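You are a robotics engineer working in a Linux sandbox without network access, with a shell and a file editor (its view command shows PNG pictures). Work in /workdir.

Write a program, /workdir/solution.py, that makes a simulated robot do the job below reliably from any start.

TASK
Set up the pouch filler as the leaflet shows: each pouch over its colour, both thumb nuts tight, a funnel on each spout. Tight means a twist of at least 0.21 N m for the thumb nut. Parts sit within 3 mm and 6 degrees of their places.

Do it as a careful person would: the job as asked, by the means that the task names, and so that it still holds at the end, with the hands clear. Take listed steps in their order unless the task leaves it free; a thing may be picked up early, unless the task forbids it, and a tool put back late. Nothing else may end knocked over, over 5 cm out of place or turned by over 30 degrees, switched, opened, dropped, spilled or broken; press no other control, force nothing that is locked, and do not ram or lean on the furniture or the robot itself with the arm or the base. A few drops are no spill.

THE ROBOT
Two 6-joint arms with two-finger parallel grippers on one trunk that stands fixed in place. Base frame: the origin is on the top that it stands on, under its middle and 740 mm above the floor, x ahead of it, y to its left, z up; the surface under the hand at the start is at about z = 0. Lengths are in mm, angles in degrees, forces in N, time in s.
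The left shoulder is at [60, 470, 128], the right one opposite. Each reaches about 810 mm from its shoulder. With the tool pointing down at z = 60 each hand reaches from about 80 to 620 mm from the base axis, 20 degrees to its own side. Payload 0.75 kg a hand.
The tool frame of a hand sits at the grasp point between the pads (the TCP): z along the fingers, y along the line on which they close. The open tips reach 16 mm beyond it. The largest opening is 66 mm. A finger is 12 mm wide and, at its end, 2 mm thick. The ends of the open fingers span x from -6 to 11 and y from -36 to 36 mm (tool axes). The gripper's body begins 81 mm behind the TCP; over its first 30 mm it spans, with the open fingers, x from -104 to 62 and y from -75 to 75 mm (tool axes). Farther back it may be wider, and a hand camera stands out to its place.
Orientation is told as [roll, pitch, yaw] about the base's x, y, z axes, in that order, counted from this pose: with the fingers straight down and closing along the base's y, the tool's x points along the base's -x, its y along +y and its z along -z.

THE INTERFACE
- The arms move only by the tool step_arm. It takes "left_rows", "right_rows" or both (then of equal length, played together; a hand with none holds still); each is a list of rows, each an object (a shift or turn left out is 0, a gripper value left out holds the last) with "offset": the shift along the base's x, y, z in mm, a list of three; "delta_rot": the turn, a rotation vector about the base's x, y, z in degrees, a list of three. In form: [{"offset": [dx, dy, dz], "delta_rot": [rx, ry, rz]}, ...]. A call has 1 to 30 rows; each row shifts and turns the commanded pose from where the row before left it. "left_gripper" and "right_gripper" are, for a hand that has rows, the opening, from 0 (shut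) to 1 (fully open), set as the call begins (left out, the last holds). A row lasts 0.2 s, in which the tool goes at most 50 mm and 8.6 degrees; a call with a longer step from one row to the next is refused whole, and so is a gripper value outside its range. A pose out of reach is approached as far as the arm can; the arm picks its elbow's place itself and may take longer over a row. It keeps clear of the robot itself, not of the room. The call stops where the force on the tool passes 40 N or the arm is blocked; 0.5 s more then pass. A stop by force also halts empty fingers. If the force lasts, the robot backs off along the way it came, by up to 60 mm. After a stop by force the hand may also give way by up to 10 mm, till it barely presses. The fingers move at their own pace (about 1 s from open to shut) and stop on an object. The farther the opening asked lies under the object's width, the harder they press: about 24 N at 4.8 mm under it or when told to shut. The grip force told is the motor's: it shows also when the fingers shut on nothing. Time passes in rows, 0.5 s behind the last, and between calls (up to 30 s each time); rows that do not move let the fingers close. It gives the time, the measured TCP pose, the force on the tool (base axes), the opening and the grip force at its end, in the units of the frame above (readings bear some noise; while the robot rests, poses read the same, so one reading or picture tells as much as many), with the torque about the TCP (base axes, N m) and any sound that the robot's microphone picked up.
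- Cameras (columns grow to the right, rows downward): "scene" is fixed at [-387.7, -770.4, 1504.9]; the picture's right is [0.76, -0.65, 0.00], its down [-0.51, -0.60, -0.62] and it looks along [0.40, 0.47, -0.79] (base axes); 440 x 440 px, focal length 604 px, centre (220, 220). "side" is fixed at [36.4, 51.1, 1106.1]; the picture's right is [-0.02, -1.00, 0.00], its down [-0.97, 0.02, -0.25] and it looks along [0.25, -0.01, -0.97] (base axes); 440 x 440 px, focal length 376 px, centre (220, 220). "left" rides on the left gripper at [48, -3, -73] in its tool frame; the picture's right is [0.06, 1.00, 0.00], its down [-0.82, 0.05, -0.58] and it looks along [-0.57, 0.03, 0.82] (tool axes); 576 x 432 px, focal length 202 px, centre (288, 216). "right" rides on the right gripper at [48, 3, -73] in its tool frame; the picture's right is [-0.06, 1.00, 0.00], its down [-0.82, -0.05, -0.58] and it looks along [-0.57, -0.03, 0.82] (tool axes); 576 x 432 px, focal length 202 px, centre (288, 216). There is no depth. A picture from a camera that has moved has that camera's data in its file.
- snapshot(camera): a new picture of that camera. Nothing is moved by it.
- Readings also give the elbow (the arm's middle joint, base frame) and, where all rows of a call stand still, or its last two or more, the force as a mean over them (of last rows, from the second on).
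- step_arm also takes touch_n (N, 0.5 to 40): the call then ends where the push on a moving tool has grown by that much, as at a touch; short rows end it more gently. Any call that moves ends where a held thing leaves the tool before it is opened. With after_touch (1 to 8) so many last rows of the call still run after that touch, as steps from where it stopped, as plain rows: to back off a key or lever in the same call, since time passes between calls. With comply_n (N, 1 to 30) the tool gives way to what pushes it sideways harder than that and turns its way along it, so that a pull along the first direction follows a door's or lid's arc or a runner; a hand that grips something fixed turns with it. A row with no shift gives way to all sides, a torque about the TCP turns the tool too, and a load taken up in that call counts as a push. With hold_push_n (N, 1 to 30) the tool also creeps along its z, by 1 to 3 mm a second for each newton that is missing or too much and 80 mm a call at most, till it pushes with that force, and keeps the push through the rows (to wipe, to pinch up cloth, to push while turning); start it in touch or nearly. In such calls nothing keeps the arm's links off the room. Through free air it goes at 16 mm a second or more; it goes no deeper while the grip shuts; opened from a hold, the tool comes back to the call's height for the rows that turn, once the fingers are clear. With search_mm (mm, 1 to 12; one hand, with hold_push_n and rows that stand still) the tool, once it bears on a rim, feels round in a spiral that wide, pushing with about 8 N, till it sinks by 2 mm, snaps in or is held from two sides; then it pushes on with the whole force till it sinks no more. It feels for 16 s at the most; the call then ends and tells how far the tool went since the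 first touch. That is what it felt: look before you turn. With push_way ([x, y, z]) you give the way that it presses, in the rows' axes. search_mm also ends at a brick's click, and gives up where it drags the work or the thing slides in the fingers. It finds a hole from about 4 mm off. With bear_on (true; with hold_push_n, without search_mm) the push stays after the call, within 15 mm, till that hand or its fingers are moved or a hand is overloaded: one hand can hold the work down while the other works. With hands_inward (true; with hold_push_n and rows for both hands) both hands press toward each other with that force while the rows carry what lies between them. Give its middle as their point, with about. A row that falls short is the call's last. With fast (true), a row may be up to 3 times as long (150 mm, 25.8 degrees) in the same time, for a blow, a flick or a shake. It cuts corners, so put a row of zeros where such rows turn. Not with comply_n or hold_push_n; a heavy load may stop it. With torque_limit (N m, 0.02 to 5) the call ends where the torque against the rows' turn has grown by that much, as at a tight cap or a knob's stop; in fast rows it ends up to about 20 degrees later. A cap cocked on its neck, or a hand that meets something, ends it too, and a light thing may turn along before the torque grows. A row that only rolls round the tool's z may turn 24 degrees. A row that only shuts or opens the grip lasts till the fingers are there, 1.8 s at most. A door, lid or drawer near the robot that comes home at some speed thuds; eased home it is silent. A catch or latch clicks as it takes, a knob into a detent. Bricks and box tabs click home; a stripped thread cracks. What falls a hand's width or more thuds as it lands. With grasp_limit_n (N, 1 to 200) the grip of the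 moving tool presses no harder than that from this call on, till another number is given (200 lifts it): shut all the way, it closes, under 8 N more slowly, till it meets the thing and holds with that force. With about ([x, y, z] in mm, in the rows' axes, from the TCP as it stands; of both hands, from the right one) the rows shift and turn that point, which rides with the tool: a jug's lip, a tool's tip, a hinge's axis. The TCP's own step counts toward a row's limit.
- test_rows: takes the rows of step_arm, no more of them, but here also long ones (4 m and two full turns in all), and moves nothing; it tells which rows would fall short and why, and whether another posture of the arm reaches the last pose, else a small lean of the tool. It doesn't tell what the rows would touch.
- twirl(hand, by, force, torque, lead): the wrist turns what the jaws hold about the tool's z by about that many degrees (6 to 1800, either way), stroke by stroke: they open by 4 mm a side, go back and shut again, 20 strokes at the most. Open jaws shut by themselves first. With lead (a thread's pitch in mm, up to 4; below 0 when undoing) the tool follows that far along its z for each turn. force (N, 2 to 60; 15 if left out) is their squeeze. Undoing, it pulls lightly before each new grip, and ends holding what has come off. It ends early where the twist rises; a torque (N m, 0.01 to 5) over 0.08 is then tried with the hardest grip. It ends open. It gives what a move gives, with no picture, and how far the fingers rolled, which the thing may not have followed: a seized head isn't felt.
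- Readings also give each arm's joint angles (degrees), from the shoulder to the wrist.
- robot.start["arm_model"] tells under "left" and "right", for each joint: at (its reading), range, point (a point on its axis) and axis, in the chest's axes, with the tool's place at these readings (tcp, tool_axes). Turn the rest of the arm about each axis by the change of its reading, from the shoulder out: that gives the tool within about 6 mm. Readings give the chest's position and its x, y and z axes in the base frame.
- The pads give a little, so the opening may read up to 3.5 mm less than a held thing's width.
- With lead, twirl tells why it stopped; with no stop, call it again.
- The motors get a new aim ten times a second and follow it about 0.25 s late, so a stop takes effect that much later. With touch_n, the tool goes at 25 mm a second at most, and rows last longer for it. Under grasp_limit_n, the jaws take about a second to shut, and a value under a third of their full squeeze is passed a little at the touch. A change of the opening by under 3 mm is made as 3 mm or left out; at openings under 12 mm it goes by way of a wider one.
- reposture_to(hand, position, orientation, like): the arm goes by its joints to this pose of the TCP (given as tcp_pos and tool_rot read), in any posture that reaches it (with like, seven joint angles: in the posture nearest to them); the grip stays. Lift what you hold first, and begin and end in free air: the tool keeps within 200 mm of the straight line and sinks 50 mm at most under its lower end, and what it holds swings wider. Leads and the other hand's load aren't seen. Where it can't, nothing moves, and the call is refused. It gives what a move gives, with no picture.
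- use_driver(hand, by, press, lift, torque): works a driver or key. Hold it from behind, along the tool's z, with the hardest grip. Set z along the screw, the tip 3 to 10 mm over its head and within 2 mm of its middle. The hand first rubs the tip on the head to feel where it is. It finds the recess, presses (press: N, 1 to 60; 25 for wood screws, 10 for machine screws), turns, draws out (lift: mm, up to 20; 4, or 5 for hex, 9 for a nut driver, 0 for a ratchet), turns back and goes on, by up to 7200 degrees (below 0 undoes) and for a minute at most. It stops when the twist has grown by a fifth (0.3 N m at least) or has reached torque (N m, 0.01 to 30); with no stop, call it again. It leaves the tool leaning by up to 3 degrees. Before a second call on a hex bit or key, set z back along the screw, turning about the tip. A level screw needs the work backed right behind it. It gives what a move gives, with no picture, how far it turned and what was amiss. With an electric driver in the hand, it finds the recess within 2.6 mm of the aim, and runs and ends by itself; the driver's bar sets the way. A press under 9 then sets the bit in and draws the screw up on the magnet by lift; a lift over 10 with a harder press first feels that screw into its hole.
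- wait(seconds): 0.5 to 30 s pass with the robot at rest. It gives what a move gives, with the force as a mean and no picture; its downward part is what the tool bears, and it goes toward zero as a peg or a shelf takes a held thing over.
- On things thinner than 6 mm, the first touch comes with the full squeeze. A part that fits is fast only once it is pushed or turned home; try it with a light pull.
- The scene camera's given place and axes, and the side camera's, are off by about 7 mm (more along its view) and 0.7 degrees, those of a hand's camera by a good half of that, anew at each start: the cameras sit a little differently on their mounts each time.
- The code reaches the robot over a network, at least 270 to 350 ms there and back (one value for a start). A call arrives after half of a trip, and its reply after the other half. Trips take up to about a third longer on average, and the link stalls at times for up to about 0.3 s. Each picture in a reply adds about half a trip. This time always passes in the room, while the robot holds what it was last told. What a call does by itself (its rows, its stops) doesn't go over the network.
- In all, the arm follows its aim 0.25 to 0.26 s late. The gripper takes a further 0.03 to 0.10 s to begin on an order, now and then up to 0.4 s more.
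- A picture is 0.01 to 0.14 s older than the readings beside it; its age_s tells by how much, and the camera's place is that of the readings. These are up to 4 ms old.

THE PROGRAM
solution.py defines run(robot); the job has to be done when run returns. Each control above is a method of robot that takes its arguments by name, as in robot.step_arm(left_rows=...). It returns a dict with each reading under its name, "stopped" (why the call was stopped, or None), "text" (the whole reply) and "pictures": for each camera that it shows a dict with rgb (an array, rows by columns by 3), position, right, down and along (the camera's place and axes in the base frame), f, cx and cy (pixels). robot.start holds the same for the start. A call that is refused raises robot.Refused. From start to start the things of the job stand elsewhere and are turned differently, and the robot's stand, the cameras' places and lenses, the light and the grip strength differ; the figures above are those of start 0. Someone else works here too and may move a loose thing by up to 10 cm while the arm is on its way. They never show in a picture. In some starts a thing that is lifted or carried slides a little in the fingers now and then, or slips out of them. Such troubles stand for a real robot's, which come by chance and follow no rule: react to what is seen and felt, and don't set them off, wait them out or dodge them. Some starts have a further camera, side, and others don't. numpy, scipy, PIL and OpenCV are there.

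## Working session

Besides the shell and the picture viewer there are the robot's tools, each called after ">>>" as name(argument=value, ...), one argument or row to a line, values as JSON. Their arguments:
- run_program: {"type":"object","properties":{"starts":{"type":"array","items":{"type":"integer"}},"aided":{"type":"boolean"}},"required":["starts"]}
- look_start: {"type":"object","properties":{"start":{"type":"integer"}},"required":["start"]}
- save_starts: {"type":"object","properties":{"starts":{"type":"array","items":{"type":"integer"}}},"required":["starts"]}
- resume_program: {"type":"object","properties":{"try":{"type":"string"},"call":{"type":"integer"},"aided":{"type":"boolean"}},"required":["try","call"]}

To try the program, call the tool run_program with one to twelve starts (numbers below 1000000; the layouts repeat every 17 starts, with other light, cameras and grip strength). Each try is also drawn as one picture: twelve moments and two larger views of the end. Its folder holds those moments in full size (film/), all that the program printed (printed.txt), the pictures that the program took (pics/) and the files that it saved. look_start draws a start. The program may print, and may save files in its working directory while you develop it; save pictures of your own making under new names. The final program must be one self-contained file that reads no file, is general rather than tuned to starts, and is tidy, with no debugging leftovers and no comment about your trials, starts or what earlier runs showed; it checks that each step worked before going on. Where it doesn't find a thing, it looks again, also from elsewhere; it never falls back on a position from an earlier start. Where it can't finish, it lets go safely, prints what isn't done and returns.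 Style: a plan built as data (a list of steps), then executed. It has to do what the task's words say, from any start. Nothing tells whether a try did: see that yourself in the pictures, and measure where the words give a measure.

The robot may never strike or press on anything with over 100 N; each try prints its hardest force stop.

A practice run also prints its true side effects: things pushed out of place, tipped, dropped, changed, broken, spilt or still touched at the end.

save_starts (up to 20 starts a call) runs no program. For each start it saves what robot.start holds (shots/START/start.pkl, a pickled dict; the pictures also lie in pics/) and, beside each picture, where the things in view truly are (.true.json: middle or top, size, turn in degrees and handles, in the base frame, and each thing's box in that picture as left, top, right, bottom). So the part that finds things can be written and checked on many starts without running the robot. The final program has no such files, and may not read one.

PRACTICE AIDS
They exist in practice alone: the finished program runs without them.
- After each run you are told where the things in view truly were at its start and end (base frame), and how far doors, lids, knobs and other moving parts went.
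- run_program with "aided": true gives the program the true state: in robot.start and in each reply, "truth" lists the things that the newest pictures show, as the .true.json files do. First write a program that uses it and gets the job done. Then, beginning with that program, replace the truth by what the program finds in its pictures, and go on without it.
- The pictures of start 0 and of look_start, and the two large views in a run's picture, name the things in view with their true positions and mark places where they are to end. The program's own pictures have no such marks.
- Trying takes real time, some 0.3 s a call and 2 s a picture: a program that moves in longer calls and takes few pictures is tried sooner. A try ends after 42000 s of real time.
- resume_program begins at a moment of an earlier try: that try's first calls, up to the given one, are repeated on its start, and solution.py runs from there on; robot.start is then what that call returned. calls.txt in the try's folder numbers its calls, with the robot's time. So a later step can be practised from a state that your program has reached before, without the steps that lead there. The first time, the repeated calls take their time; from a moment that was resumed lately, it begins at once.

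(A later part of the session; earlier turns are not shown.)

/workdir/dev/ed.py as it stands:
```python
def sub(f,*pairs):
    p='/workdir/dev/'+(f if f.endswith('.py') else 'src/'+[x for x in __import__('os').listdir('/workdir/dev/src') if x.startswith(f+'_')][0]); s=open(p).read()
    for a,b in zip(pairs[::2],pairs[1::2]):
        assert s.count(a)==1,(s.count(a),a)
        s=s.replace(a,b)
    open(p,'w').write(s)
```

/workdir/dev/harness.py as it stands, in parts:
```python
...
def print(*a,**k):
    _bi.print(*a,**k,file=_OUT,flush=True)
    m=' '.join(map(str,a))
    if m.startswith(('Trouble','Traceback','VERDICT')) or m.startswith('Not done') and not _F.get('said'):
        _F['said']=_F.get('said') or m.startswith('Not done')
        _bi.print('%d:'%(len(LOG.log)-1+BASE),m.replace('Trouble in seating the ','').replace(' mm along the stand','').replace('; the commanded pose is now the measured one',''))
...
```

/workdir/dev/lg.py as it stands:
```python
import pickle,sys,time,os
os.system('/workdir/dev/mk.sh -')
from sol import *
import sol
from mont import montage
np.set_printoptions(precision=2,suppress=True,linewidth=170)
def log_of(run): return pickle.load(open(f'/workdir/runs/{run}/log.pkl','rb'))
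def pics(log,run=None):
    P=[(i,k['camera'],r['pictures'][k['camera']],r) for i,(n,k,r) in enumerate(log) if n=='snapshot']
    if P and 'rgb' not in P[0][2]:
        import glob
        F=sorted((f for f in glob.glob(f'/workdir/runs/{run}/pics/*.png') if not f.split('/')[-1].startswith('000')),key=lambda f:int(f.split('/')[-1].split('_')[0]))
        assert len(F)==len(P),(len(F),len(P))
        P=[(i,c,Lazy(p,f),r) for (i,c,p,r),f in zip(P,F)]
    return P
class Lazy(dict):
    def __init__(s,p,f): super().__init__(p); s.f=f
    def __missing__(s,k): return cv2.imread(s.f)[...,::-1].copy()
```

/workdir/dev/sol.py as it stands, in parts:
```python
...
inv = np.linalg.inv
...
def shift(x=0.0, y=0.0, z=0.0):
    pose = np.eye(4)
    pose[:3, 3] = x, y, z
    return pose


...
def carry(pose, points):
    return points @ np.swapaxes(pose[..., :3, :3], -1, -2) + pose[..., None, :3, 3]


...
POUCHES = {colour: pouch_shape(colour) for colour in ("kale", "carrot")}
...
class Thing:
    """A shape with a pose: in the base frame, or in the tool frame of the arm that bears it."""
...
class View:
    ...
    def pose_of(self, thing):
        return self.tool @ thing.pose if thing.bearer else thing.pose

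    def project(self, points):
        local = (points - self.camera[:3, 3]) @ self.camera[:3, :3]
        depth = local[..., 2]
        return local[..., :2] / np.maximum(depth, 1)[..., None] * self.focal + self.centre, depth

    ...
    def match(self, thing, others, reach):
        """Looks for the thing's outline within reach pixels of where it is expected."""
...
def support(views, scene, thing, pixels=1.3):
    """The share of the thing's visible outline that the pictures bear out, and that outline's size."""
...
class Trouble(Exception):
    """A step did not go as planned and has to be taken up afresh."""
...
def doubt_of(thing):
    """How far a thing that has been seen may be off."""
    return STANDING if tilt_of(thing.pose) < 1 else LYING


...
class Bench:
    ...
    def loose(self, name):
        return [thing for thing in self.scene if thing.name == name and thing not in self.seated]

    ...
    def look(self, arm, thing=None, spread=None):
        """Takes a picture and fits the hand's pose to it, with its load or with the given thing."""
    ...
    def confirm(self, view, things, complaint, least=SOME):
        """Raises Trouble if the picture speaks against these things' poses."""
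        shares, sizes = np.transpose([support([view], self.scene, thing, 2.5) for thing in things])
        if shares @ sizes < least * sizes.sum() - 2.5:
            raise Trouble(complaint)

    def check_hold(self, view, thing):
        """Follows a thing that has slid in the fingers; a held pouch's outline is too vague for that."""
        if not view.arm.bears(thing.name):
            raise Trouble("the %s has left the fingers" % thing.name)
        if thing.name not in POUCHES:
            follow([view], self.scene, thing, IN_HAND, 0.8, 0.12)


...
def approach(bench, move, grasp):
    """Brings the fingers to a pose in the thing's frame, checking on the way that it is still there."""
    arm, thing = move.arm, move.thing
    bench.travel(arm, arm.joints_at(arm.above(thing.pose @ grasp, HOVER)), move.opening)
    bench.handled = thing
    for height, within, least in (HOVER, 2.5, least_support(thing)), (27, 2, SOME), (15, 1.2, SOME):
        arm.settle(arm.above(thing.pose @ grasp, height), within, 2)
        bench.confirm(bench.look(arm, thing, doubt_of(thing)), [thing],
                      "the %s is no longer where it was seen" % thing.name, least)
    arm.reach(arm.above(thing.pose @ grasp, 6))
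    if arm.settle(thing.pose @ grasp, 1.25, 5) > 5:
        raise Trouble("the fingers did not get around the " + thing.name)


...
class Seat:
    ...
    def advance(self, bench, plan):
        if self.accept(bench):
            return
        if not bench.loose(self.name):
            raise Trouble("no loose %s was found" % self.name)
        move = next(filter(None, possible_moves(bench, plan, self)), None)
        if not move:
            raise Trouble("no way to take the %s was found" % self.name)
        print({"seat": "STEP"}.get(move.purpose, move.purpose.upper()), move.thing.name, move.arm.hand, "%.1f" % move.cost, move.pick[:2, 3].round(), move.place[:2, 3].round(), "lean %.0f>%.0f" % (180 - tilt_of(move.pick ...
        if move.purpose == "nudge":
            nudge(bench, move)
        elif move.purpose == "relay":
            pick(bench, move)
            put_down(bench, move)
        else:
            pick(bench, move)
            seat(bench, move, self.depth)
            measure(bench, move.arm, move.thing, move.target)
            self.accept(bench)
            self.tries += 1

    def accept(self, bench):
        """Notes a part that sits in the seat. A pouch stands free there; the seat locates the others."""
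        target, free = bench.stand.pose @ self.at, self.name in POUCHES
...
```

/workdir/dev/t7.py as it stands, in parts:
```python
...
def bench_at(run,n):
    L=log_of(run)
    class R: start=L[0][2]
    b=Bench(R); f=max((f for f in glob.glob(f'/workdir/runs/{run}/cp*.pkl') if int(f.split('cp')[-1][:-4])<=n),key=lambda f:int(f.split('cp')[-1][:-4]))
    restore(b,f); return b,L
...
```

```bash
cd /workdir/dev; cat mk.sh; cat src/f_motion.py
```

```text
#!/bin/bash
# mk.sh - : only sol.py ; mk.sh final ; mk.sh dbg [run cp] 
cd /workdir/dev
( cat src/*.py tracing.py; echo "RESUME=None"; echo "import pickle as _pk" ) > sol.py
case "$1" in
 final) cat src/*.py | grep -v '#D$' > ../solution.py;;
 dbg) ( cat src/*.py tracing.py; if [ -n "$2" ]; then printf "RESUME='/workdir/runs/$2/cp%03d.pkl'\n" $3; else echo "RESUME=None"; fi; echo "FAULTS=${FAULTS:-None}"; cat harness.py ) > ../solution.py;;
esac


# --------------------------------------------------------------------------- moving

class Trouble(Exception):
    """A step did not go as planned and has to be taken up afresh."""


class NoWay(Trouble):
    """An arm found no free way to a pose, and has stayed where it was."""


class Arm(Chain):
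    """Moves one arm.

    aim is the pose that it was last told, in terms of its readings; the soft joints rest
    SAG away from it, give or take half their PLAY. slip is what the newest picture showed
    the tool to be off from where the readings put it.
    """

    SAG = np.array([0, -0.8, -0.55, 0, 0, 0])
    PLAY = np.array([0.3, 1.2, 0.4, 0.25, 0.3, 0.25])

    def __init__(self, robot, hand):
        self.robot, self.hand = robot, hand
        self.aim = read_tool(robot.start, hand)
        super().__init__(1 if hand == "left" else -1,
                         inv(self.aim) @ read_camera(robot.start["pictures"][hand]))
        self.heading, self.slip = np.zeros(6), np.zeros(6)
        self.tone = self.held = None
        self.note(robot.start)

    def note(self, reading):
        self.reading, self.opening = reading, reading[self.hand + "_gripper_width"]
        self.joints = self.solve(read_tool(reading, self.hand))

    @property
    def tool(self):
        return nudged(self.true_tool(self.joints), self.slip)

    def joints_at(self, goal):
        joints = self.joints_for(nudged(goal, -self.slip))
        if np.isnan(joints).any():
            raise Trouble("a pose is out of reach")
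        return joints

    def call(self, control, **arguments):
        try:
            self.note(control(**arguments))
        except self.robot.Refused as refusal:
            raise Trouble(str(refusal)) from None

    def play(self, poses, opening=None, **options):
        """Plays the poses as rows; tells whether a torque_limit ended them."""
        if opening is not None:
            options[self.hand + "_gripper"] = float(np.clip(opening / 66, 0, 1))
        for first in range(0, len(poses), 30):
            part = [self.aim, *poses[first:first + 30]]
            steps = [gap(a, b).tolist() for a, b in zip(part, part[1:])]
            rows = [{"offset": step[:3], "delta_rot": step[3:]} for step in steps]
            self.call(self.robot.step_arm, **{self.hand + "_rows": rows}, **options)
            self.aim = part[-1]
            why = self.reading["stopped"]
            if why:
                self.forget_aim()
                if "torque_limit" in options and "torque" in why:
                    return True
                raise Trouble(why)
        return False

    def steer(self, waypoints, pace, rest=1, **options):
        """Moves the aim through joint waypoints at up to pace mm a row, easing in and out."""
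        path = np.array([self.solve(self.aim), *waypoints])
        if np.isnan(path).any():
            raise Trouble("a pose is out of reach")
        fine = np.concatenate([np.linspace(a, b, 25) for a, b in zip(path, path[1:])])
        tools = self.frames(fine)[-1]
        turned = Rotation.from_matrix(tools[1:, :3, :3] @ tools[:-1, :3, :3].transpose(0, 2, 1)).magnitude()
        rows = np.maximum(norm(np.diff(tools[:, :3, 3], axis=0), axis=1) / pace, np.degrees(turned) / 7)
        done = np.r_[0, np.cumsum(rows + 1e-9)]
        count = int(done[-1]) + 1
        marks = np.cumsum([0.4] + [1] * count + [0.4]) if count > 1 else np.ones(1)
        joints = np.array([np.interp(marks / marks[-1] * done[-1], done, q) for q in fine.T]).T
        last = path[-1] - path[-2]
        self.heading = np.where(abs(last) > 0.02, np.sign(last), self.heading)
        poses = list(self.frames(joints)[-1])
        self.play(poses + poses[-1:] * rest, **options)

    def go(self, joints, pace=40.0, **options):
        """A free move to these joint readings."""
        self.steer([joints + self.SAG + self.PLAY / 2 * np.sign(joints - self.joints)], pace, **options)

    def reach(self, goal, share=1.0):
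        """A short move to a true tool pose, or a share of it, that makes up for the joints' lag and play."""
        change = (self.joints_at(goal) - self.joints) * share
        change[abs(change) < 0.1 * self.PLAY] = 0
        change += self.PLAY / 2 * (np.sign(change) - self.heading) * (change != 0)
        self.steer([self.solve(self.aim) + change], 10)

    def settle(self, goal, within, tries):
        """Reaches for the goal till the pads, or the held thing's foot, are close; gives the miss."""
        points = carry(self.held.pose, self.held.shape.feet) if self.held else PAD[None]
        for attempt in range(tries):
            self.reach(goal, 0.7 if attempt else 1)
            misses = carry(self.tool, points) - carry(goal, points)
            miss = norm(misses * (1, 1, 0.5 if self.held else 1), axis=1).max()
            if miss < within * (1 + attempt / 4):
                break
        return miss

    def relax(self):
        """Sets the aim where the arm presses on nothing."""
        self.steer([self.joints + self.SAG], 10)
        self.heading = np.zeros(6)

    def rise(self, *heights):
        """Draws the tool straight up by way of these heights, as far as the arm reaches."""
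        for goal in [self.above(self.tool, height) for height in heights]:
            if leeway(self.joints_for(goal)).min() > -8:
                self.reach(goal)

    def press(self, force, **options):
        """Lowers the tool till it bears with this force, then takes the force off."""
        self.call(self.robot.step_arm, **{self.hand + "_rows": [{"offset": [0, 0, 0]}] * 8},
                  hold_push_n=force, push_way=[0, 0, -1], **options)
        self.forget_aim()

    def roll(self, degrees, pace, **options):
        """Turns the last joint alone; above 0 is the way that a screw goes in."""
        angles = np.linspace(0, degrees, int(np.ceil(abs(degrees) / pace)) + 1)[1:]
        return self.play(list(self.aim @ spin(Z, angles)), **options)

    @property
    def rolled(self):
        return self.joints[5] * self.signs[5]

    @property
    def twist(self):
        """The torque with which the hand turns a screw in, in N m."""
        return -read_tool(self.reading, self.hand)[:3, 2] @ self.reading[self.hand + "_wrist_torque"]

    def grip(self, opening, **options):
        self.play([self.aim] * 3, opening, **options)

    def release(self):
        """Notes that what the hand held stays where it is now."""
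        if self.held:
            self.held.pose, self.held.bearer, self.held = self.tool @ self.held.pose, None, None

    def bears(self, name):
        """Whether this part still keeps the shut fingers apart."""
        return self.opening > 0.3 * min(PARTS[name].widths)

    def forget_aim(self):
        """Sets the aim anew after a stop or a control that moves it by itself."""
        self.aim = self.frames(self.joints + self.SAG)[-1]
        turn = Rotation.from_matrix((self.aim @ inv(FINGERS_DOWN))[:3, :3]).as_euler("xyz", degrees=True)
        self.call(self.robot.reposture_to, hand=self.hand, position=self.aim[:3, 3].tolist(),
                  orientation=turn.tolist(), like=self.reading[self.hand + "_joint angles"])
        self.heading = np.zeros(6)

    def picture(self):
        return self.robot.snapshot(camera=self.hand)["pictures"][self.hand]


def hand_pose(x, y, z, yaw=0.0, tilt=0.0, bearing=0.0):
    """Fingers down, turned by yaw, then tilted so that they point toward the bearing."""
    return shift(x, y, z) @ spin(Z, bearing) @ spin(Y, -tilt) @ spin(Z, yaw - bearing) @ FINGERS_DOWN


PARK = (330, 400, 300, 0, 0, 0)
SURVEY = [(330, 300, 300, -20, 0, 0), (330, 140, 260, 0, 0, 0), (410, 200, 300, 0, 25, 0),
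          (400, 380, 300, 60, 15, 40), (360, 370, 320, 95, 0, 0), (330, 200, 230, 60, 20, 10),
          (190, 160, 300, 0, 0, 0), (340, 60, 240, -45, 35, -70), (260, 110, 280, -90, 0, 0),
          (220, 190, 280, -185, 0, 0), (400, 150, 260, -150, 15, -120), (390, 330, 300, -90, 0, 0)]


def station(arm, numbers):
    """The joint readings for a pose that is given for the left arm, mirrored for the right."""
    return arm.solve(hand_pose(*np.multiply(numbers, (1, arm.side, 1, arm.side, 1, arm.side))))
```

```bash
cd /workdir/dev; cat > t27.py <<'E'
from t7 import *
import re
sol.trace=lambda *a:None
def ends(view,scene,t,pixels=2.5):
    m=view.match(t,scene,pixels+.2+t.shape.rough)
    if not m: return 0,0
    loc=carry(inv(view.pose_of(t)),m.points)
    half=t.shape.corners[:,0].max()
    k=(abs(loc[:,0])>half-0.2)|((abs(loc[:,0])>half-30)&(abs(loc[:,1])<8))
    near=np.maximum(t.shape.rough*view.focal/view.project(m.points)[1],pixels)
    return m.weights[k&m.found&(abs(m.offsets)<near)].sum(),m.weights[k].sum()
out=[]
for f in sorted(glob.glob('/workdir/runs/02[34]*/out.txt'))[int(sys.argv[1])::2]:
    run=f.split('/')[-2]; txt=open(f).read()
    jobs=re.findall(r'cp (\d+) (?:STEP|RELAY) (bridge|rack) (left|right) \S+ \[\s*(\S+)\s+(\S+)\s*\].*\n (\d+) approach.*\n (\d+) approach.*\n (\d+) approach',txt)
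    for cp,name,hand,x,y,*ns in jobs[:5]:
        b,L=bench_at(run,int(cp)); P={i:(p,r) for i,c,p,r in pics(L,run)}
        arm=b.arms[hand=='right']; t=b.loose(name)[0]; s=''
        for n in map(int,ns):
            p,r=P[n]; arm.picture=lambda:p; arm.opening=r[hand+'_gripper_width']
            v=b.look(arm,t,doubt_of(t)); p0=t.pose
            s+=' | %.2f %.0f/%.0f'%(support([v],b.scene,t,2.5)[0],*ends(v,b.scene,t))
            if n==int(ns[2]):
                s+=' ||'
                for d in (-57,57,-25,25):
                    t.pose=p0@shift(d); s+=' %.2f %.0f/%.0f,'%(support([v],b.scene,t,2.5)[0],*ends(v,b.scene,t))
            t.pose=p0
        print(run[2:],cp,name,s,flush=True)
E
(python t27.py 0 > /tmp/a0 2>&1 &  sleep 3; python t27.py 1 > /tmp/a1 2>&1; wait); cat /tmp/a0 /tmp/a1 | grep -v follow | sort -k3,3 -s | cut -c1-150
```

```text
                                                ~^^^^^^^^^^^^^^^^^^^^^^^
KeyError: 'left_gripper_width'
                                                ~^^^^^^^^^^^^^^^^^^^^^^^
KeyError: 'left_gripper_width'
    p,r=P[n]; arm.picture=lambda:p; arm.opening=r[hand+'_gripper_width']
    p,r=P[n]; arm.picture=lambda:p; arm.opening=r[hand+'_gripper_width']
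  File "/workdir/dev/t27.py", line 20, in <module>
  File "/workdir/dev/t27.py", line 20, in <module>
Traceback (most recent call last):
Traceback (most recent call last):
```

```bash
cd /workdir/dev; sed -i "s/arm.opening=r\[hand+'_gripper_width'\]/arm.opening=L[n-1][2][hand+'_gripper_width']/" t27.py
(python t27.py 0 > /tmp/a0 2>&1 &  sleep 3; python t27.py 1 > /tmp/a1 2>&1; wait); cat /tmp/a0 /tmp/a1 | grep -v follow | sort -k3,3 -s | cut -c1-150
```

```text
3_start52 647 bridge  | 0.97 7/8 | 0.96 7/9 | 0.94 7/9 || 0.79 0/8, 0.85 0/11, 0.69 2/8, 0.70 0/10,
3_start56 53 bridge  | 0.97 7/9 | 0.97 7/9 | 0.97 8/10 || 0.86 0/11, 0.81 0/8, 0.72 0/10, 0.71 2/9,
3_start58 589 bridge  | 0.97 7/9 | 0.97 7/9 | 0.95 8/10 || 0.85 0/12, 0.80 0/8, 0.72 0/11, 0.70 2/9,
3_start60 737 bridge  | 0.97 7/9 | 0.96 8/10 | 0.96 8/10 || 0.85 0/12, 0.79 0/8, 0.72 0/11, 0.70 2/9,
3_start64 53 bridge  | 0.97 7/9 | 0.97 8/10 | 0.97 8/10 || 0.81 0/9, 0.86 0/12, 0.70 2/10, 0.73 0/11,
3_start64 890 bridge  | 0.97 7/9 | 0.97 7/9 | 0.97 8/10 || 0.86 0/11, 0.80 0/8, 0.74 0/10, 0.71 2/9,
4_start69 368 bridge  | 0.97 7/9 | 0.97 8/10 | 0.97 8/11 || 0.85 0/12, 0.80 0/9, 0.72 0/12, 0.69 2/10,
4_start71 53 bridge  | 0.97 7/10 | 0.97 8/10 | 0.97 8/11 || 0.80 0/9, 0.86 0/12, 0.70 2/10, 0.73 0/12,
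4_start71 420 bridge  | 0.97 7/9 | 0.96 7/10 | 0.96 8/10 || 0.85 0/12, 0.81 0/7, 0.71 0/11, 0.70 2/9,
4_start73 702 bridge  | 0.97 7/9 | 0.97 8/10 | 0.97 8/10 || 0.81 0/9, 0.86 0/12, 0.71 2/10, 0.74 0/11,
4_start75 284 bridge  | 0.97 7/9 | 0.97 7/9 | 0.72 2/10 || 0.74 2/11, 0.70 0/8, 0.76 3/11, 0.72 0/9,
4_start75 323 bridge  | 0.71 0/9 | 0.71 0/10 | 0.72 0/10 || 0.63 0/8, 0.93 8/12, 0.58 0/9, 0.66 0/11,
4_start75 368 bridge  | 0.71 0/9 | 0.71 0/10 | 0.73 0/10 || 0.64 0/8, 0.93 8/12, 0.58 0/9, 0.67 1/11,
4_start75 409 bridge  | 0.94 0/4 | 0.91 0/5 | 0.91 0/5 || 0.87 0/10, 0.94 8/8, 0.73 0/10, 0.73 0/6,
4_start77 410 bridge  | 0.97 7/9 | 0.96 7/9 | 0.92 8/10 || 0.81 0/11, 0.76 0/8, 0.69 0/11, 0.72 2/9,
4_start94 367 bridge  | 0.97 7/9 | 0.97 7/9 | 0.94 7/9 || 0.85 0/11, 0.79 0/8, 0.71 0/10, 0.72 2/9,
4_start94 461 bridge  | 0.97 7/8 | 0.97 7/9 | 0.87 8/9 || 0.79 0/11, 0.74 0/8, 0.64 0/10, 0.69 2/9,
3_start55 53 bridge  | 0.88 0/9 | 0.78 0/9 | 0.72 0/9 || 0.70 0/7, 0.70 0/11, 0.65 0/8, 0.65 0/10,
3_start55 1037 bridge  | 0.97 7/9 | 0.96 8/9 | 0.95 8/10 || 0.85 0/12, 0.79 0/8, 0.71 0/11, 0.69 2/9,
3_start57 53 bridge  | 0.97 7/9 | 0.97 8/10 | 0.97 8/10 || 0.81 0/9, 0.86 0/12, 0.71 2/9, 0.74 0/11,
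3_start57 915 bridge  | 0.97 7/8 | 0.97 7/9 | 0.96 7/9 || 0.81 0/8, 0.86 0/11, 0.70 2/9, 0.72 0/10,
3_start59 53 bridge  | 0.97 8/10 | 0.97 8/10 | 0.97 9/11 || 0.79 0/9, 0.85 0/12, 0.68 2/10, 0.72 0/11,
3_start59 714 bridge  | 0.97 8/10 | 0.97 8/11 | 0.97 9/11 || 0.83 0/7, 0.85 0/12, 0.69 2/10, 0.72 0/11,
3_start61 53 bridge  | 0.96 6/7 | 0.96 8/8 | 0.93 8/8 || 0.78 1/9, 0.86 0/10, 0.69 3/7, 0.70 1/9,
3_start61 830 bridge  | 0.98 8/10 | 0.97 9/11 | 0.97 9/11 || 0.87 0/12, 0.77 0/11, 0.74 0/12, 0.69 2/11,
3_start63 389 bridge  | 0.97 7/8 | 0.97 7/9 | 0.97 7/9 || 0.81 0/8, 0.86 0/11, 0.71 2/9, 0.72 0/10,
4_start68 53 bridge  | 0.97 7/9 | 0.97 8/10 | 0.97 8/11 || 0.86 0/12, 0.79 0/9, 0.73 0/11, 0.69 2/10,
4_start68 311 bridge  | 0.97 7/9 | 0.97 8/9 | 0.96 8/10 || 0.85 0/11, 0.81 0/8, 0.72 0/11, 0.70 2/9,
4_start70 53 bridge  | 0.97 7/9 | 0.97 8/10 | 0.96 8/10 || 0.85 0/12, 0.85 0/2, 0.72 0/11, 0.70 2/9,
4_start70 356 bridge  | 0.97 7/9 | 0.97 8/10 | 0.97 8/10 || 0.86 0/12, 0.81 0/8, 0.73 0/11, 0.70 2/9,
4_start70 487 bridge  | 0.97 6/8 | 0.96 7/8 | 0.95 8/8 || 0.81 0/7, 0.87 0/10, 0.68 1/8, 0.69 0/9,
4_start70 524 bridge  | 0.97 7/9 | 0.97 8/10 | 0.96 8/10 || 0.85 0/12, 0.80 0/9, 0.72 0/11, 0.70 2/9,
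4_start72 53 bridge  | 0.97 7/8 | 0.95 7/9 | 0.95 9/9 || 0.79 0/7, 0.85 0/11, 0.69 2/8, 0.70 0/10,
4_start72 369 bridge  | 0.97 7/9 | 0.97 7/9 | 0.96 8/10 || 0.81 0/8, 0.85 0/11, 0.70 2/9, 0.72 0/10,
4_start72 463 bridge  | 0.97 7/9 | 0.97 7/9 | 0.96 8/10 || 0.85 0/11, 0.81 0/8, 0.72 0/10, 0.70 2/9,
4_start74 53 bridge  | 0.97 7/9 | 0.97 8/10 | 0.97 9/11 || 0.80 0/9, 0.86 0/12, 0.70 2/10, 0.73 0/11,
4_start74 330 bridge  | 0.97 7/9 | 0.97 8/10 | 0.97 8/10 || 0.81 0/9, 0.85 0/12, 0.70 2/9, 0.72 0/11,
4_start76 53 bridge  | 0.97 7/9 | 0.97 8/10 | 0.97 8/10 || 0.81 0/9, 0.86 0/12, 0.71 2/9, 0.74 0/11,
4_start79 290 bridge  | 0.97 7/9 | 0.97 8/10 | 0.96 8/10 || 0.86 0/11, 0.80 0/8, 0.73 0/11, 0.70 2/9,
3_start52 121 rack  | 0.98 45/45 | 0.97 17/17 | 0.96 9/9 || 0.75 8/14, 0.45 0/15, 0.54 0/10, 0.52 0/11,
3_start52 204 rack  | 0.98 43/43 | 0.97 18/18 | 0.96 10/10 || 0.79 10/15, 0.45 0/15, 0.54 0/10, 0.54 0/10,
3_start56 117 rack  | 0.99 36/36 | 0.99 24/24 | 0.99 15/15 || 0.81 2/12, 0.78 0/12, 0.78 0/13, 0.75 0/16,
3_start56 204 rack  | 0.99 36/36 | 0.99 23/23 | 0.98 13/13 || 0.77 0/12, 0.77 0/12, 0.78 0/13, 0.77 0/14,
3_start56 289 rack  | 0.99 36/36 | 0.99 23/23 | 0.98 14/14 || 0.77 0/12, 0.78 0/12, 0.78 0/13, 0.76 0/15,
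3_start56 373 rack  | 0.99 39/39 | 0.99 26/26 | 0.99 14/14 || 0.77 0/12, 0.77 0/12, 0.78 0/13, 0.76 0/15,
3_start58 285 rack  | 0.98 48/48 | 0.97 23/23 | 0.96 14/14 || 0.45 0/15, 0.48 1/15, 0.48 1/14, 0.45 1/17,
3_start58 327 rack  | 0.70 25/37 | 0.65 12/23 | 0.64 7/13 || 0.61 0/12, 0.48 0/12, 0.54 0/12, 0.54 0/12,
3_start60 223 rack  | 0.99 36/36 | 0.99 20/20 | 0.98 10/10 || 0.95 11/12, 0.75 0/12, 0.79 1/12, 0.77 0/12,
3_start60 308 rack  | 0.99 36/36 | 0.99 18/18 | 0.95 11/11 || 0.93 10/12, 0.75 0/12, 0.77 0/12, 0.77 0/12,
3_start62 53 rack  | 0.98 43/43 | 0.97 19/19 | 0.95 9/9 || 0.48 1/15, 0.48 1/15, 0.52 0/10, 0.48 0/12,
3_start64 160 rack  | 0.98 46/46 | 0.95 23/23 | 0.93 13/13 || 0.41 0/15, 0.36 0/15, 0.48 1/13, 0.45 1/15,
4_start69 169 rack  | 0.99 39/39 | 0.98 27/28 | 0.99 18/18 || 0.76 0/13, 0.78 0/12, 0.74 0/17, 0.76 0/15,
4_start71 120 rack  | 0.95 36/40 | 0.99 27/27 | 0.99 18/18 || 0.77 0/12, 0.75 0/13, 0.74 0/17, 0.72 0/19,
4_start73 86 rack  | 0.99 38/38 | 0.99 26/26 | 0.99 18/18 || 0.81 2/12, 0.78 0/12, 0.77 0/14, 0.72 0/19,
4_start75 87 rack  | 0.97 32/34 | 0.99 20/20 | 0.98 11/11 || 0.77 0/12, 0.79 0/11, 0.81 1/12, 0.80 0/12,
4_start77 88 rack  | 0.98 37/38 | 0.99 24/24 | 0.98 15/15 || 0.76 0/12, 0.78 0/12, 0.78 1/14, 0.75 0/16,
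4_start94 156 rack  | 0.93 30/36 | 0.99 25/25 | 0.99 18/18 || 0.76 0/12, 0.77 0/12, 0.78 0/13, 0.74 0/18,
3_start55 218 rack  | 0.99 28/28 | 0.99 28/28 | 0.93 26/26 || 0.73 1/12, 0.72 0/12, 0.74 0/13, 0.73 0/14,
3_start55 348 rack  | 0.97 48/48 | 0.97 23/23 | 0.97 15/15 || 0.57 4/15, 0.45 1/16, 0.45 0/15, 0.45 2/19,
3_start57 87 rack  | 0.99 34/34 | 0.99 27/27 | 0.99 16/16 || 0.78 0/12, 0.78 0/12, 0.80 0/12, 0.76 0/16,
3_start57 170 rack  | 0.99 32/32 | 0.99 26/26 | 0.99 17/17 || 0.78 0/12, 0.79 0/12, 0.80 0/12, 0.76 0/16,
3_start59 85 rack  | 0.99 30/30 | 0.85 18/18 | 0.75 6/6 || 0.55 1/12, 0.58 0/12, 0.57 0/13, 0.61 0/9,
3_start61 265 rack  | 0.84 48/48 | 0.70 31/31 | 0.62 21/21 || 0.03 1/16, 0.00 0/16, 0.00 0/25, 0.00 0/24,
3_start63 85 rack  | 0.98 45/45 | 0.95 26/26 | 0.79 16/16 || 0.24 0/15, 0.28 1/15, 0.30 1/16, 0.25 1/19,
3_start63 177 rack  | 0.98 43/43 | 0.97 24/24 | 0.79 16/16 || 0.24 0/15, 0.24 0/15, 0.30 1/16, 0.22 0/19,
4_start68 118 rack  | 0.97 35/37 | 0.99 22/22 | 0.98 10/10 || 0.80 2/12, 0.77 0/12, 0.81 1/12, 0.78 0/13,
4_start70 157 rack  | 0.85 32/39 | 0.97 17/17 | 0.96 9/9 || 0.43 0/15, 0.55 3/15, 0.52 0/11, 0.58 1/10,
4_start72 127 rack  | 0.95 27/27 | 0.91 26/26 | 0.88 21/21 || 0.65 0/12, 0.62 0/12, 0.68 0/12, 0.66 0/14,
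4_start74 85 rack  | 0.98 35/36 | 0.99 18/18 | 0.96 8/8 || 0.77 0/12, 0.75 0/12, 0.78 0/11, 0.78 0/11,
4_start76 86 rack  | 0.98 32/32 | 0.88 28/28 | 0.84 19/19 || 0.58 0/12, 0.60 0/12, 0.64 0/12, 0.61 0/15,
4_start79 84 rack  | 0.98 42/42 | 0.94 21/21 | 0.85 12/12 || 0.34 0/15, 0.34 0/15, 0.41 1/13, 0.37 1/16,
```

```bash
cd /workdir/dev; python - <<'E'
s=open('t27.py').read()
a=s.index('def ends'); b=s.index('out=[]')
s=s[:a]+'''def ends(view,scene,t):
    sc=[o for o in scene if o is not t]
    met=[np.prod(support([view],sc,Thing(t.name,t.shape,t.pose@shift(x)),2.5)) for x in range(-111,112,3)]
    return max(met)-met[37],(np.argmax(met)-37)*3
'''+s[b:]
s=s.replace('(-57,57,-25,25)','(-57,57,26)')
open('t27.py','w').write(s)
E
time (python t27.py 0 > /tmp/a0 2>&1 &  sleep 3; python t27.py 1 > /tmp/a1 2>&1; wait); cat /tmp/a0 /tmp/a1 | grep -v follow | sort -k3,3 -s | cut -c1-150 | sed 's/ 0\.[0-9][0-9]//g; s/start//'
```

```text
3_52 647 bridge  | 0/0 | 0/0 | 0/0 || 7/57, 17/-57, 24/-27,
3_56 53 bridge  | 0/0 | 0/0 | 0/0 || 23/57, 8/-57, 21/-27,
3_58 589 bridge  | 0/0 | 0/0 | 0/0 || 21/57, 7/-57, 20/-24,
3_60 737 bridge  | 0/0 | 0/0 | 0/0 || 24/57, 8/-57, 23/-27,
3_64 53 bridge  | 0/0 | 0/0 | 0/0 || 7/57, 26/-57, 30/-27,
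3_64 890 bridge  | 0/0 | 0/0 | 0/0 || 23/57, 8/-57, 23/-27,
4_69 368 bridge  | 0/0 | 0/0 | 0/0 || 24/57, 7/-57, 22/-27,
4_71 53 bridge  | 0/0 | 0/0 | 0/0 || 8/57, 26/-57, 31/-27,
4_71 420 bridge  | 0/0 | 0/0 | 0/0 || 22/57, 8/-57, 22/-27,
4_73 702 bridge  | 0/0 | 0/0 | 0/0 || 8/57, 26/-57, 32/-27,
4_75 284 bridge  | 0/0 | 0/0 | 36/72 || 29/72, 31/15, 34/45,
4_75 323 bridge  | 7/57 | 9/57 | 7/57 || 4/111, 0/0, 15/30,
4_75 368 bridge  | 9/57 | 8/57 | 6/57 || 1/111, 0/0, 16/30,
4_75 409 bridge  | 16/57 | 17/57 | 17/57 || 18/111, 0/0, 28/30,
4_77 410 bridge  | 0/0 | 0/0 | 0/0 || 22/57, 8/-57, 19/-27,
4_94 367 bridge  | 0/0 | 0/0 | 0/0 || 21/57, 8/-57, 20/-27,
4_94 461 bridge  | 0/0 | 0/0 | 0/0 || 19/57, 6/-57, 16/-27,
3_55 53 bridge  | 19/-111 | 11/-111 | 8/-111 || 13/-57, 9/-57, 14/-84,
3_55 1037 bridge  | 0/0 | 0/0 | 0/0 || 22/57, 8/-57, 19/-27,
3_57 53 bridge  | 0/0 | 0/0 | 0/0 || 8/57, 26/-57, 29/-27,
3_57 915 bridge  | 0/0 | 0/0 | 0/0 || 7/57, 22/-57, 28/-27,
3_59 53 bridge  | 0/0 | 0/0 | 0/0 || 8/57, 27/-57, 28/-27,
3_59 714 bridge  | 0/0 | 0/0 | 0/0 || 8/57, 27/-57, 27/-27,
3_61 53 bridge  | 0/0 | 0/0 | 0/0 || 11/57, 16/-57, 23/-27,
3_61 830 bridge  | 0/0 | 0/0 | 0/0 || 33/57, 13/-57, 21/-27,
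3_63 389 bridge  | 0/0 | 0/0 | 0/0 || 7/57, 22/-57, 30/-27,
4_68 53 bridge  | 0/0 | 0/0 | 0/0 || 27/57, 9/-57, 20/-27,
4_68 311 bridge  | 0/0 | 0/0 | 0/0 || 22/57, 7/-57, 22/-27,
4_70 53 bridge  | 0/0 | 0/0 | 0/0 || 24/57, 8/-57, 22/-27,
4_70 356 bridge  | 0/0 | 0/0 | 0/0 || 25/57, 8/-57, 22/-27,
4_70 487 bridge  | 0/0 | 0/0 | 0/0 || 8/57, 16/-57, 27/-27,
4_70 524 bridge  | 0/0 | 0/0 | 0/0 || 24/57, 7/-57, 22/-27,
4_72 53 bridge  | 0/0 | 0/0 | 0/0 || 7/57, 17/-57, 23/-27,
4_72 369 bridge  | 0/0 | 0/0 | 0/0 || 7/57, 22/-57, 27/-27,
4_72 463 bridge  | 0/0 | 0/0 | 0/0 || 22/57, 7/-57, 19/-27,
4_74 53 bridge  | 0/0 | 0/0 | 0/0 || 8/57, 27/-57, 29/-27,
4_74 330 bridge  | 0/0 | 0/0 | 0/0 || 7/57, 25/-57, 28/-27,
4_76 53 bridge  | 0/0 | 0/0 | 0/0 || 8/57, 26/-57, 30/-27,
4_79 290 bridge  | 0/0 | 0/0 | 0/0 || 25/57, 9/-57, 23/-27,
3_52 121 rack  | 0/0 | 0/0 | 2/54 || 3/111, 11/-3, 8/-27,
3_52 204 rack  | 0/0 | 0/0 | 1/54 || 1/111, 11/-3, 9/-27,
3_56 117 rack  | 0/0 | 0/0 | 0/0 || 21/57, 22/-57, 15/-27,
3_56 204 rack  | 0/0 | 0/0 | 0/0 || 20/57, 20/-57, 13/-27,
3_56 289 rack  | 0/0 | 0/0 | 0/0 || 22/57, 20/-57, 16/-27,
3_56 373 rack  | 0/0 | 0/0 | 0/0 || 23/57, 22/-57, 15/-27,
3_58 285 rack  | 0/0 | 0/0 | 0/0 || 13/57, 13/-57, 11/-27,
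3_58 327 rack  | 0/0 | 0/0 | 0/0 || 7/57, 14/-57, 6/-27,
3_60 223 rack  | 0/0 | 0/0 | 0/0 || 6/57, 17/-57, 10/-27,
3_60 308 rack  | 0/0 | 0/0 | 0/0 || 6/57, 16/-57, 11/-27,
3_62 53 rack  | 0/0 | 0/0 | 3/48 || 10/105, 10/-9, 10/-75,
3_64 160 rack  | 0/0 | 0/0 | 0/0 || 12/57, 14/-57, 10/-27,
4_69 169 rack  | 0/0 | 0/0 | 0/0 || 26/57, 25/-57, 20/-27,
4_71 120 rack  | 0/0 | 0/0 | 0/0 || 26/57, 27/-57, 20/-27,
4_73 86 rack  | 0/0 | 0/0 | 0/0 || 25/57, 25/-57, 19/-27,
4_75 87 rack  | 0/0 | 0/0 | 0/0 || 20/57, 18/-57, 11/-27,
4_77 88 rack  | 0/0 | 0/0 | 0/0 || 23/57, 20/-57, 16/-27,
4_94 156 rack  | 0/0 | 0/0 | 0/0 || 27/57, 25/-57, 17/-27,
3_55 218 rack  | 0/0 | 0/0 | 0/0 || 37/57, 38/-57, 32/-27,
3_55 348 rack  | 0/0 | 0/0 | 0/0 || 12/57, 14/-57, 13/-27,
3_57 87 rack  | 0/0 | 0/0 | 0/0 || 26/57, 24/-57, 16/-27,
3_57 170 rack  | 0/0 | 0/0 | 0/0 || 25/57, 23/-57, 17/-27,
3_59 85 rack  | 0/0 | 0/0 | 0/0 || 11/57, 6/-57, 9/30,
3_61 265 rack  | 0/0 | 0/0 | 0/0 || 19/57, 20/-57, 20/-27,
3_63 85 rack  | 0/0 | 0/0 | 0/0 || 15/57, 14/-57, 16/-27,
3_63 177 rack  | 0/0 | 0/0 | 0/0 || 15/57, 15/-57, 15/-27,
4_68 118 rack  | 0/0 | 0/0 | 0/0 || 14/57, 15/-57, 11/-27,
4_70 157 rack  | 0/0 | 0/0 | 0/0 || 9/57, 6/-57, 12/30,
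4_72 127 rack  | 0/0 | 0/0 | 0/0 || 33/57, 33/-57, 23/-27,
4_74 85 rack  | 0/0 | 0/0 | 0/0 || 12/57, 14/-57, 6/-27,
4_76 86 rack  | 0/0 | 0/0 | 0/0 || 30/57, 28/-57, 21/-27,
4_79 84 rack  | 0/0 | 0/0 | 0/0 || 11/57, 11/-57, 10/-27,
real	0m37.774s
user	1m9.714s
sys	0m0.623s
```

```bash
cd /workdir/dev; python - <<'E'
from ed import sub
sub('g','''    def check_hold(self, view, thing):''','''    def has_slid(self, view, thing):
        """Whether a long thing fits better farther along; its sides alone don't tell."""
        others = [other for other in self.scene if other is not thing]
        met = {x: np.prod(support([view], others, Thing(thing.name, thing.shape, thing.pose @ shift(x)), 2.5))
               for x in range(-111, 112, 3)}
        return max(met.values()) > met[0] + 4.5

    def check_hold(self, view, thing):''')
sub('h','''        bench.confirm(bench.look(arm, thing, doubt_of(thing)), [thing],
                      "the %s is no longer where it was seen" % thing.name, least)
''','''        view = bench.look(arm, thing, doubt_of(thing))
        bench.confirm(view, [thing], "the %s is no longer where it was seen" % thing.name, least)
        if thing.shape.long and bench.has_slid(view, thing):
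            raise Trouble("the %s has slid along its length" % thing.name)
''')
sub('i','''            self.accept(bench)
            self.tries += 1
''','''            self.tries += 1
            if not self.accept(bench) and (self.name not in POUCHES or self.tries > 3):
                raise Trouble("the %s sits off its place" % self.name)
''')
E
sed -n '/^class Room/,$p' src/d_finding.py; grep -n "^GRID\|^CELL" src/*.py; cat t19.py
```

```text
class Room:
    """The walls behind and beside the table, the leaflets before them, and unknown clutter."""

    TRUNK, CLUTTER_HIGH, LEAFLET_HIGH, LEAFLET_DEEP = 45, 112, 265, 193

    def __init__(self, views):
        seen = np.zeros(GRID.shape[:2], np.uint8)
        for view in views:
            laid, sharpness = top_view(view, np.dstack([view.colours["table"], view.open_area()]), 0)
            seen |= (laid[..., 0] > 0.7) & (sharpness * laid[..., 1] > 0.08)
        _, labels, sizes, _ = cv2.connectedComponentsWithStats(seen)
        table = labels == 1 + sizes[1:, cv2.CC_STAT_AREA].argmax()
        self.back = GRID[table.sum(1) > 12, 0, 0].max()
        self.side = GRID[0, table.sum(0) > 25, 1].max()
        self.leaflets = list(self.find_leaflets(table))
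        self.clutter, self.bare, self.lasting = np.full(GRID.shape[:2], 999.0), table, None

    def find_leaflets(self, table):
        """A leaflet leans back from where the table ends well short of the wall; it is taken a little larger."""
        ys, ends = GRID[0, :, 1], np.where(table & (GRID[..., 0] < self.back - 140), GRID[..., 0], 0).max(0)
        short = (ends < self.back - 160) & (ends > self.back - 300)
        for columns in np.split(np.arange(len(ys)), np.flatnonzero(np.diff(short)) + 1):
            if short[columns[0]] and len(columns) > 20:
                slope, foot = siegelslopes(ends[columns], ys[columns])
                corners = [(foot + slope * y + x - 8, y, z) for y in ys[columns[[0, -1]]] + (-10, 10) for x, z
                           in ((0, 0), (self.LEAFLET_DEEP, 0), (self.LEAFLET_DEEP, self.LEAFLET_HIGH))]
                yield Thing("leaflet", Shape(("pale", np.array(corners))), np.eye(4))

    def within(self, margin):
        return (GRID[..., 0] < self.back - margin) & (GRID[..., 1] < self.side - margin)

    def note_clutter(self, views, scene):
        """Notes what covers the table, or dims it as clear plastic does, and is none of the things.

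        The first clutter stays noted, since a fallen part may later lie too close to tell it apart.
        """
        votes, weights = np.zeros((2,) + GRID.shape, np.float32)
        for view in views:
            image = np.dstack([view.colours["table"], view.colours["lit table"], view.open_area(scene)])
            laid, sharpness = top_view(view, image, 0)
            weights += sharpness[..., None] * laid[..., 2:]
            votes += sharpness[..., None] * laid[..., 2:] * laid[..., :2]
        known = footprint(scene, 28)
        self.bare = (votes > 0.45 * weights + 0.01)[..., 0] | known
        others = (votes < 0.45 * weights - 0.01) & (self.within(25) & ~known)[..., None]
        covered, dim = cv2.split(cv2.morphologyEx(others.astype(np.uint8), cv2.MORPH_OPEN, np.ones((6, 6))))
        clutter = distances(dim & (distances(covered) < 100)) - 4
        self.lasting = clutter if self.lasting is None else self.lasting
        self.clutter = np.minimum(clutter, self.lasting)
src/d_finding.py:5:CELL = 4.0
src/d_finding.py:6:GRID = np.stack(np.meshgrid(np.arange(-40, 860, CELL), np.arange(-660, 780, CELL), indexing="ij"), -1)
from t17 import *
C=collections.defaultdict(collections.Counter); tt=[]
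for run,b,plan,t,a,z,rng in cases():
  for _ in range(3):
    if not dropped(b,t,a,z,rng): continue
    pl=b.planner; nm='pouch' if t.name in POUCHES else t.name
    if pl.can_take(b.arms,t): C[nm]['ok']+=1; continue
    t0=time.time(); m=pl.nudge(b.arms,t); tt.append(time.time()-t0)
    if m:
        ok=pl.without(t).can_take(b.arms,Thing(t.name,t.shape,m.target)); st=m.pick[2,3]-m.place[2,3]; kind='behind' if st<1 else 'top' if norm((m.pick@shift(*PAD))[:2,3]-t.middle[:2])<3 else 'edge'; C[nm][kind+('' if ok else '-stuck')]+=1
        if not ok: print('stuck',run,nm,t.middle.round(),t.pose[:3,2],m.cost,(m.place-m.pick)[:3,3])
    else: C[nm]['none']+=1; print('none',run,nm,t.middle.round(),t.pose[:3,2],b.stand.middle.round())
for k,v in C.items(): print(k,dict(v))
print(np.mean(tt),max(tt))
```

```bash
cd /workdir/dev; python - <<'E'
from ed import sub
sub('i','''            self.tries += 1
            if not self.accept(bench) and (self.name not in POUCHES or self.tries > 3):
                raise Trouble("the %s sits off its place" % self.name)
''','''            if not self.accept(bench) and (self.name not in POUCHES or self.tries > 2):
                raise Trouble("the %s sits off its place" % self.name)
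            self.tries += 1
''')
E
cat t17.py; grep -n "def distances" -A6 src/d_finding.py; grep -n "NUDGE\|Trouble\|^scene" /workdir/runs/024_start76/out.txt | sed 's/  */ /g' | cut -c1-220 | head -24; cat tm.py
```

```text
from t7 import *
import re,collections
def cases(seed=0,per=3):
    rng=np.random.default_rng(seed)
    for run in sorted(os.listdir('/workdir/runs')):
        if run[:3] not in('020','021'): continue
        txt=open(f'/workdir/runs/{run}/out.txt').read(); L=log_of(run)
        class R: start=L[0][2]
        for m in re.finditer(r'cp (\d+) STEP (\w+) (\w+) \S+ \[ *(\S+) +(\S+) *\] \[ *(\S+) +(\S+) *\]',txt):
            b=Bench(R); _,plan=restore(b,f'/workdir/runs/{run}/cp{int(m[1]):03d}.pkl'); a=np.array([float(m[4]),float(m[5])]); z=np.array([float(m[6]),float(m[7])])
            t=min(b.loose(m[2]),key=lambda t:norm(t.middle[:2]-a)); yield run,b,plan,t,a,z,rng
def dropped(b,t,a,z,rng):
    for _ in range(50):
        rest=t.shape.rests[-1] if t.name!='nut' else [np.eye(4),t.shape.rests[1],lying(spin(X,180),t.shape.corners)][rng.integers(3)]
        p=spin(Z,rng.uniform(0,360))@rest; p=shift(*(a+(z-a)*rng.random()+rng.normal(size=2)*55-carry(p,t.shape.middle[None])[0,:2]))@p
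        g=gaps_to(b.planner.without(t).things,b.room,carry(p,t.shape.skin),0)[1:]
        if g.min()>0 and carry(p,t.shape.skin)[:,0].min()>0: t.pose=p; return True
if __name__=='__main__':
    C=collections.defaultdict(collections.Counter)
    for run,b,plan,t,a,z,rng in cases():
      for _ in range(3):
        if not dropped(b,t,a,z,rng): continue
        pl=b.planner; nm='pouch' if t.name in POUCHES else t.name
        if pl.can_take(b.arms,t): C[nm]['ok']+=1; continue
        hard=Planner(b.room,[x for x in b.scene if x.name not in PARTS or x in b.seated or x is t])
        if hard.can_take(b.arms,t): C[nm]['loose']+=1; continue
        bare=Planner(b.room,[t])
        if not bare.can_take(b.arms,t): C[nm]['reach/clutter']+=1; print(nm,t.middle.round(),t.pose[:3,2]); continue
        why=[x.name for x in hard.things if x is not t and hard.without(x).can_take(b.arms,t)]
        C[nm][why[0] if why else 'several']+=1
    for k,v in C.items(): print(k,dict(v))
146:def distances(mask):
147-    """For each cell, how far it is to the nearest cell of the mask."""
148-    return cv2.distanceTransform((mask == 0).astype(np.uint8), cv2.DIST_L2, 5).clip(0, 999) * CELL
149-
150-
151-class Room:
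152-    """The walls behind and beside the table, the leaflets before them, and unknown clutter."""
1:scene bri[193 -10] sta[306 11] rac[244 440] hol[405 288] kal[ 305 -263] kal[ 381 -370] car[ 424 -205] car[ 274 -355] nut[426 143] nut[122 -74] fun[316 256] fun[553 331] fun[550 247] fun[401 490] gauge [ 3.8 -5.5]
64:Trouble in seating the carrot at -86 mm along the stand: stopped in row 13 (right hand): the held thing left the tool; the commanded pose is now the measured one
65:scene bri[122 141] sta[306 10] hol[404 288] nut[427 143] nut[122 -75] fun[317 256] fun[553 331] fun[551 247] fun[401 489] car[ 251 -386]T98 gauge [ 3.7 -5.6]
66:cp 349 NUDGE carrot right 6.9 [ 249. -303.] [ 249. -357.] lean 40>40 tilt 99>99
70:scene bri[122 141] sta[306 11] hol[405 288] nut[426 143] nut[122 -74] fun[317 255] fun[553 331] fun[550 247] fun[401 489] car[ 286 -417]T98 gauge [ 3.5 -5.3]
72:cp 430 NUDGE carrot right 7.6 [ 248. -347.] [ 275. -394.] lean 40>40 tilt 99>99
76:scene bri[122 141] sta[306 11] hol[405 288] nut[426 143] nut[122 -74] fun[317 255] fun[553 331] fun[550 247] fun[401 489] car[ 318 -459]T98 gauge [ 3.6 -5.4]
78:cp 512 Trouble in seating the carrot at -86 mm along the stand: no way to take the carrot was found
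79:scene bri[122 141] sta[306 10] hol[405 288] nut[426 143] nut[122 -74] fun[317 256] fun[553 331] fun[550 247] fun[401 489] car[ 318 -459]T98 gauge [ 3.5 -5.6]
80:cp 567 Trouble in seating the carrot at -86 mm along the stand: no way to take the carrot was found
81:scene bri[121 141] sta[306 10] hol[404 289] nut[426 143] nut[122 -74] fun[317 256] fun[552 331] fun[550 247] fun[401 489] car[ 318 -459]T98 gauge [ 3.8 -5.6]
82:cp 622 Trouble in seating the carrot at -86 mm along the stand: no way to take the carrot was found
83:scene bri[122 141] sta[306 11] hol[405 288] nut[427 143] nut[122 -74] fun[317 256] fun[552 331] fun[550 247] fun[401 490] car[ 318 -458]T98 gauge [ 3.6 -5.4]
84:cp 677 Trouble in seating the carrot at -86 mm along the stand: no way to take the carrot was found
85:scene bri[121 141] sta[306 10] hol[405 288] nut[426 143] nut[122 -75] fun[317 256] fun[553 331] fun[550 247] fun[401 490] car[ 318 -459]T98 gauge [ 3.6 -5.5]
86:cp 732 Trouble in seating the carrot at -86 mm along the stand: no way to take the carrot was found
87:scene bri[122 141] sta[305 10] hol[405 288] nut[426 143] nut[122 -74] fun[316 255] fun[553 331] fun[550 247] fun[401 489] car[ 318 -459]T98 gauge [ 3.4 -5.5]
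88:cp 787 Trouble in seating the carrot at -86 mm along the stand: no way to take the carrot was found
89:scene bri[121 141] sta[306 10] hol[405 288] nut[426 143] nut[122 -74] fun[316 255] fun[553 331] fun[551 247] fun[401 490] car[ 318 -459]T98 gauge [ 3.7 -5.5]
import sys,glob,cv2
from mont import montage
run=sys.argv[1]; F=sorted(glob.glob(f'/workdir/runs/{run}/t*.jpg'))
ns=[int(x) for x in sys.argv[2].split(',')]
F=[f for f in F if int(f.split('/t')[-1].split('_')[0]) in ns]
box=eval(sys.argv[3]) if len(sys.argv)>3 else (0,0,576,432); sc=float(sys.argv[4]) if len(sys.argv)>4 else .5
montage([cv2.imread(f)[2*box[1]:2*box[3],2*box[0]:2*box[2],::-1] for f in F],'/workdir/v/a.png',min(3,len(F)),sc,[f.split('/')[-1] for f in F])
```

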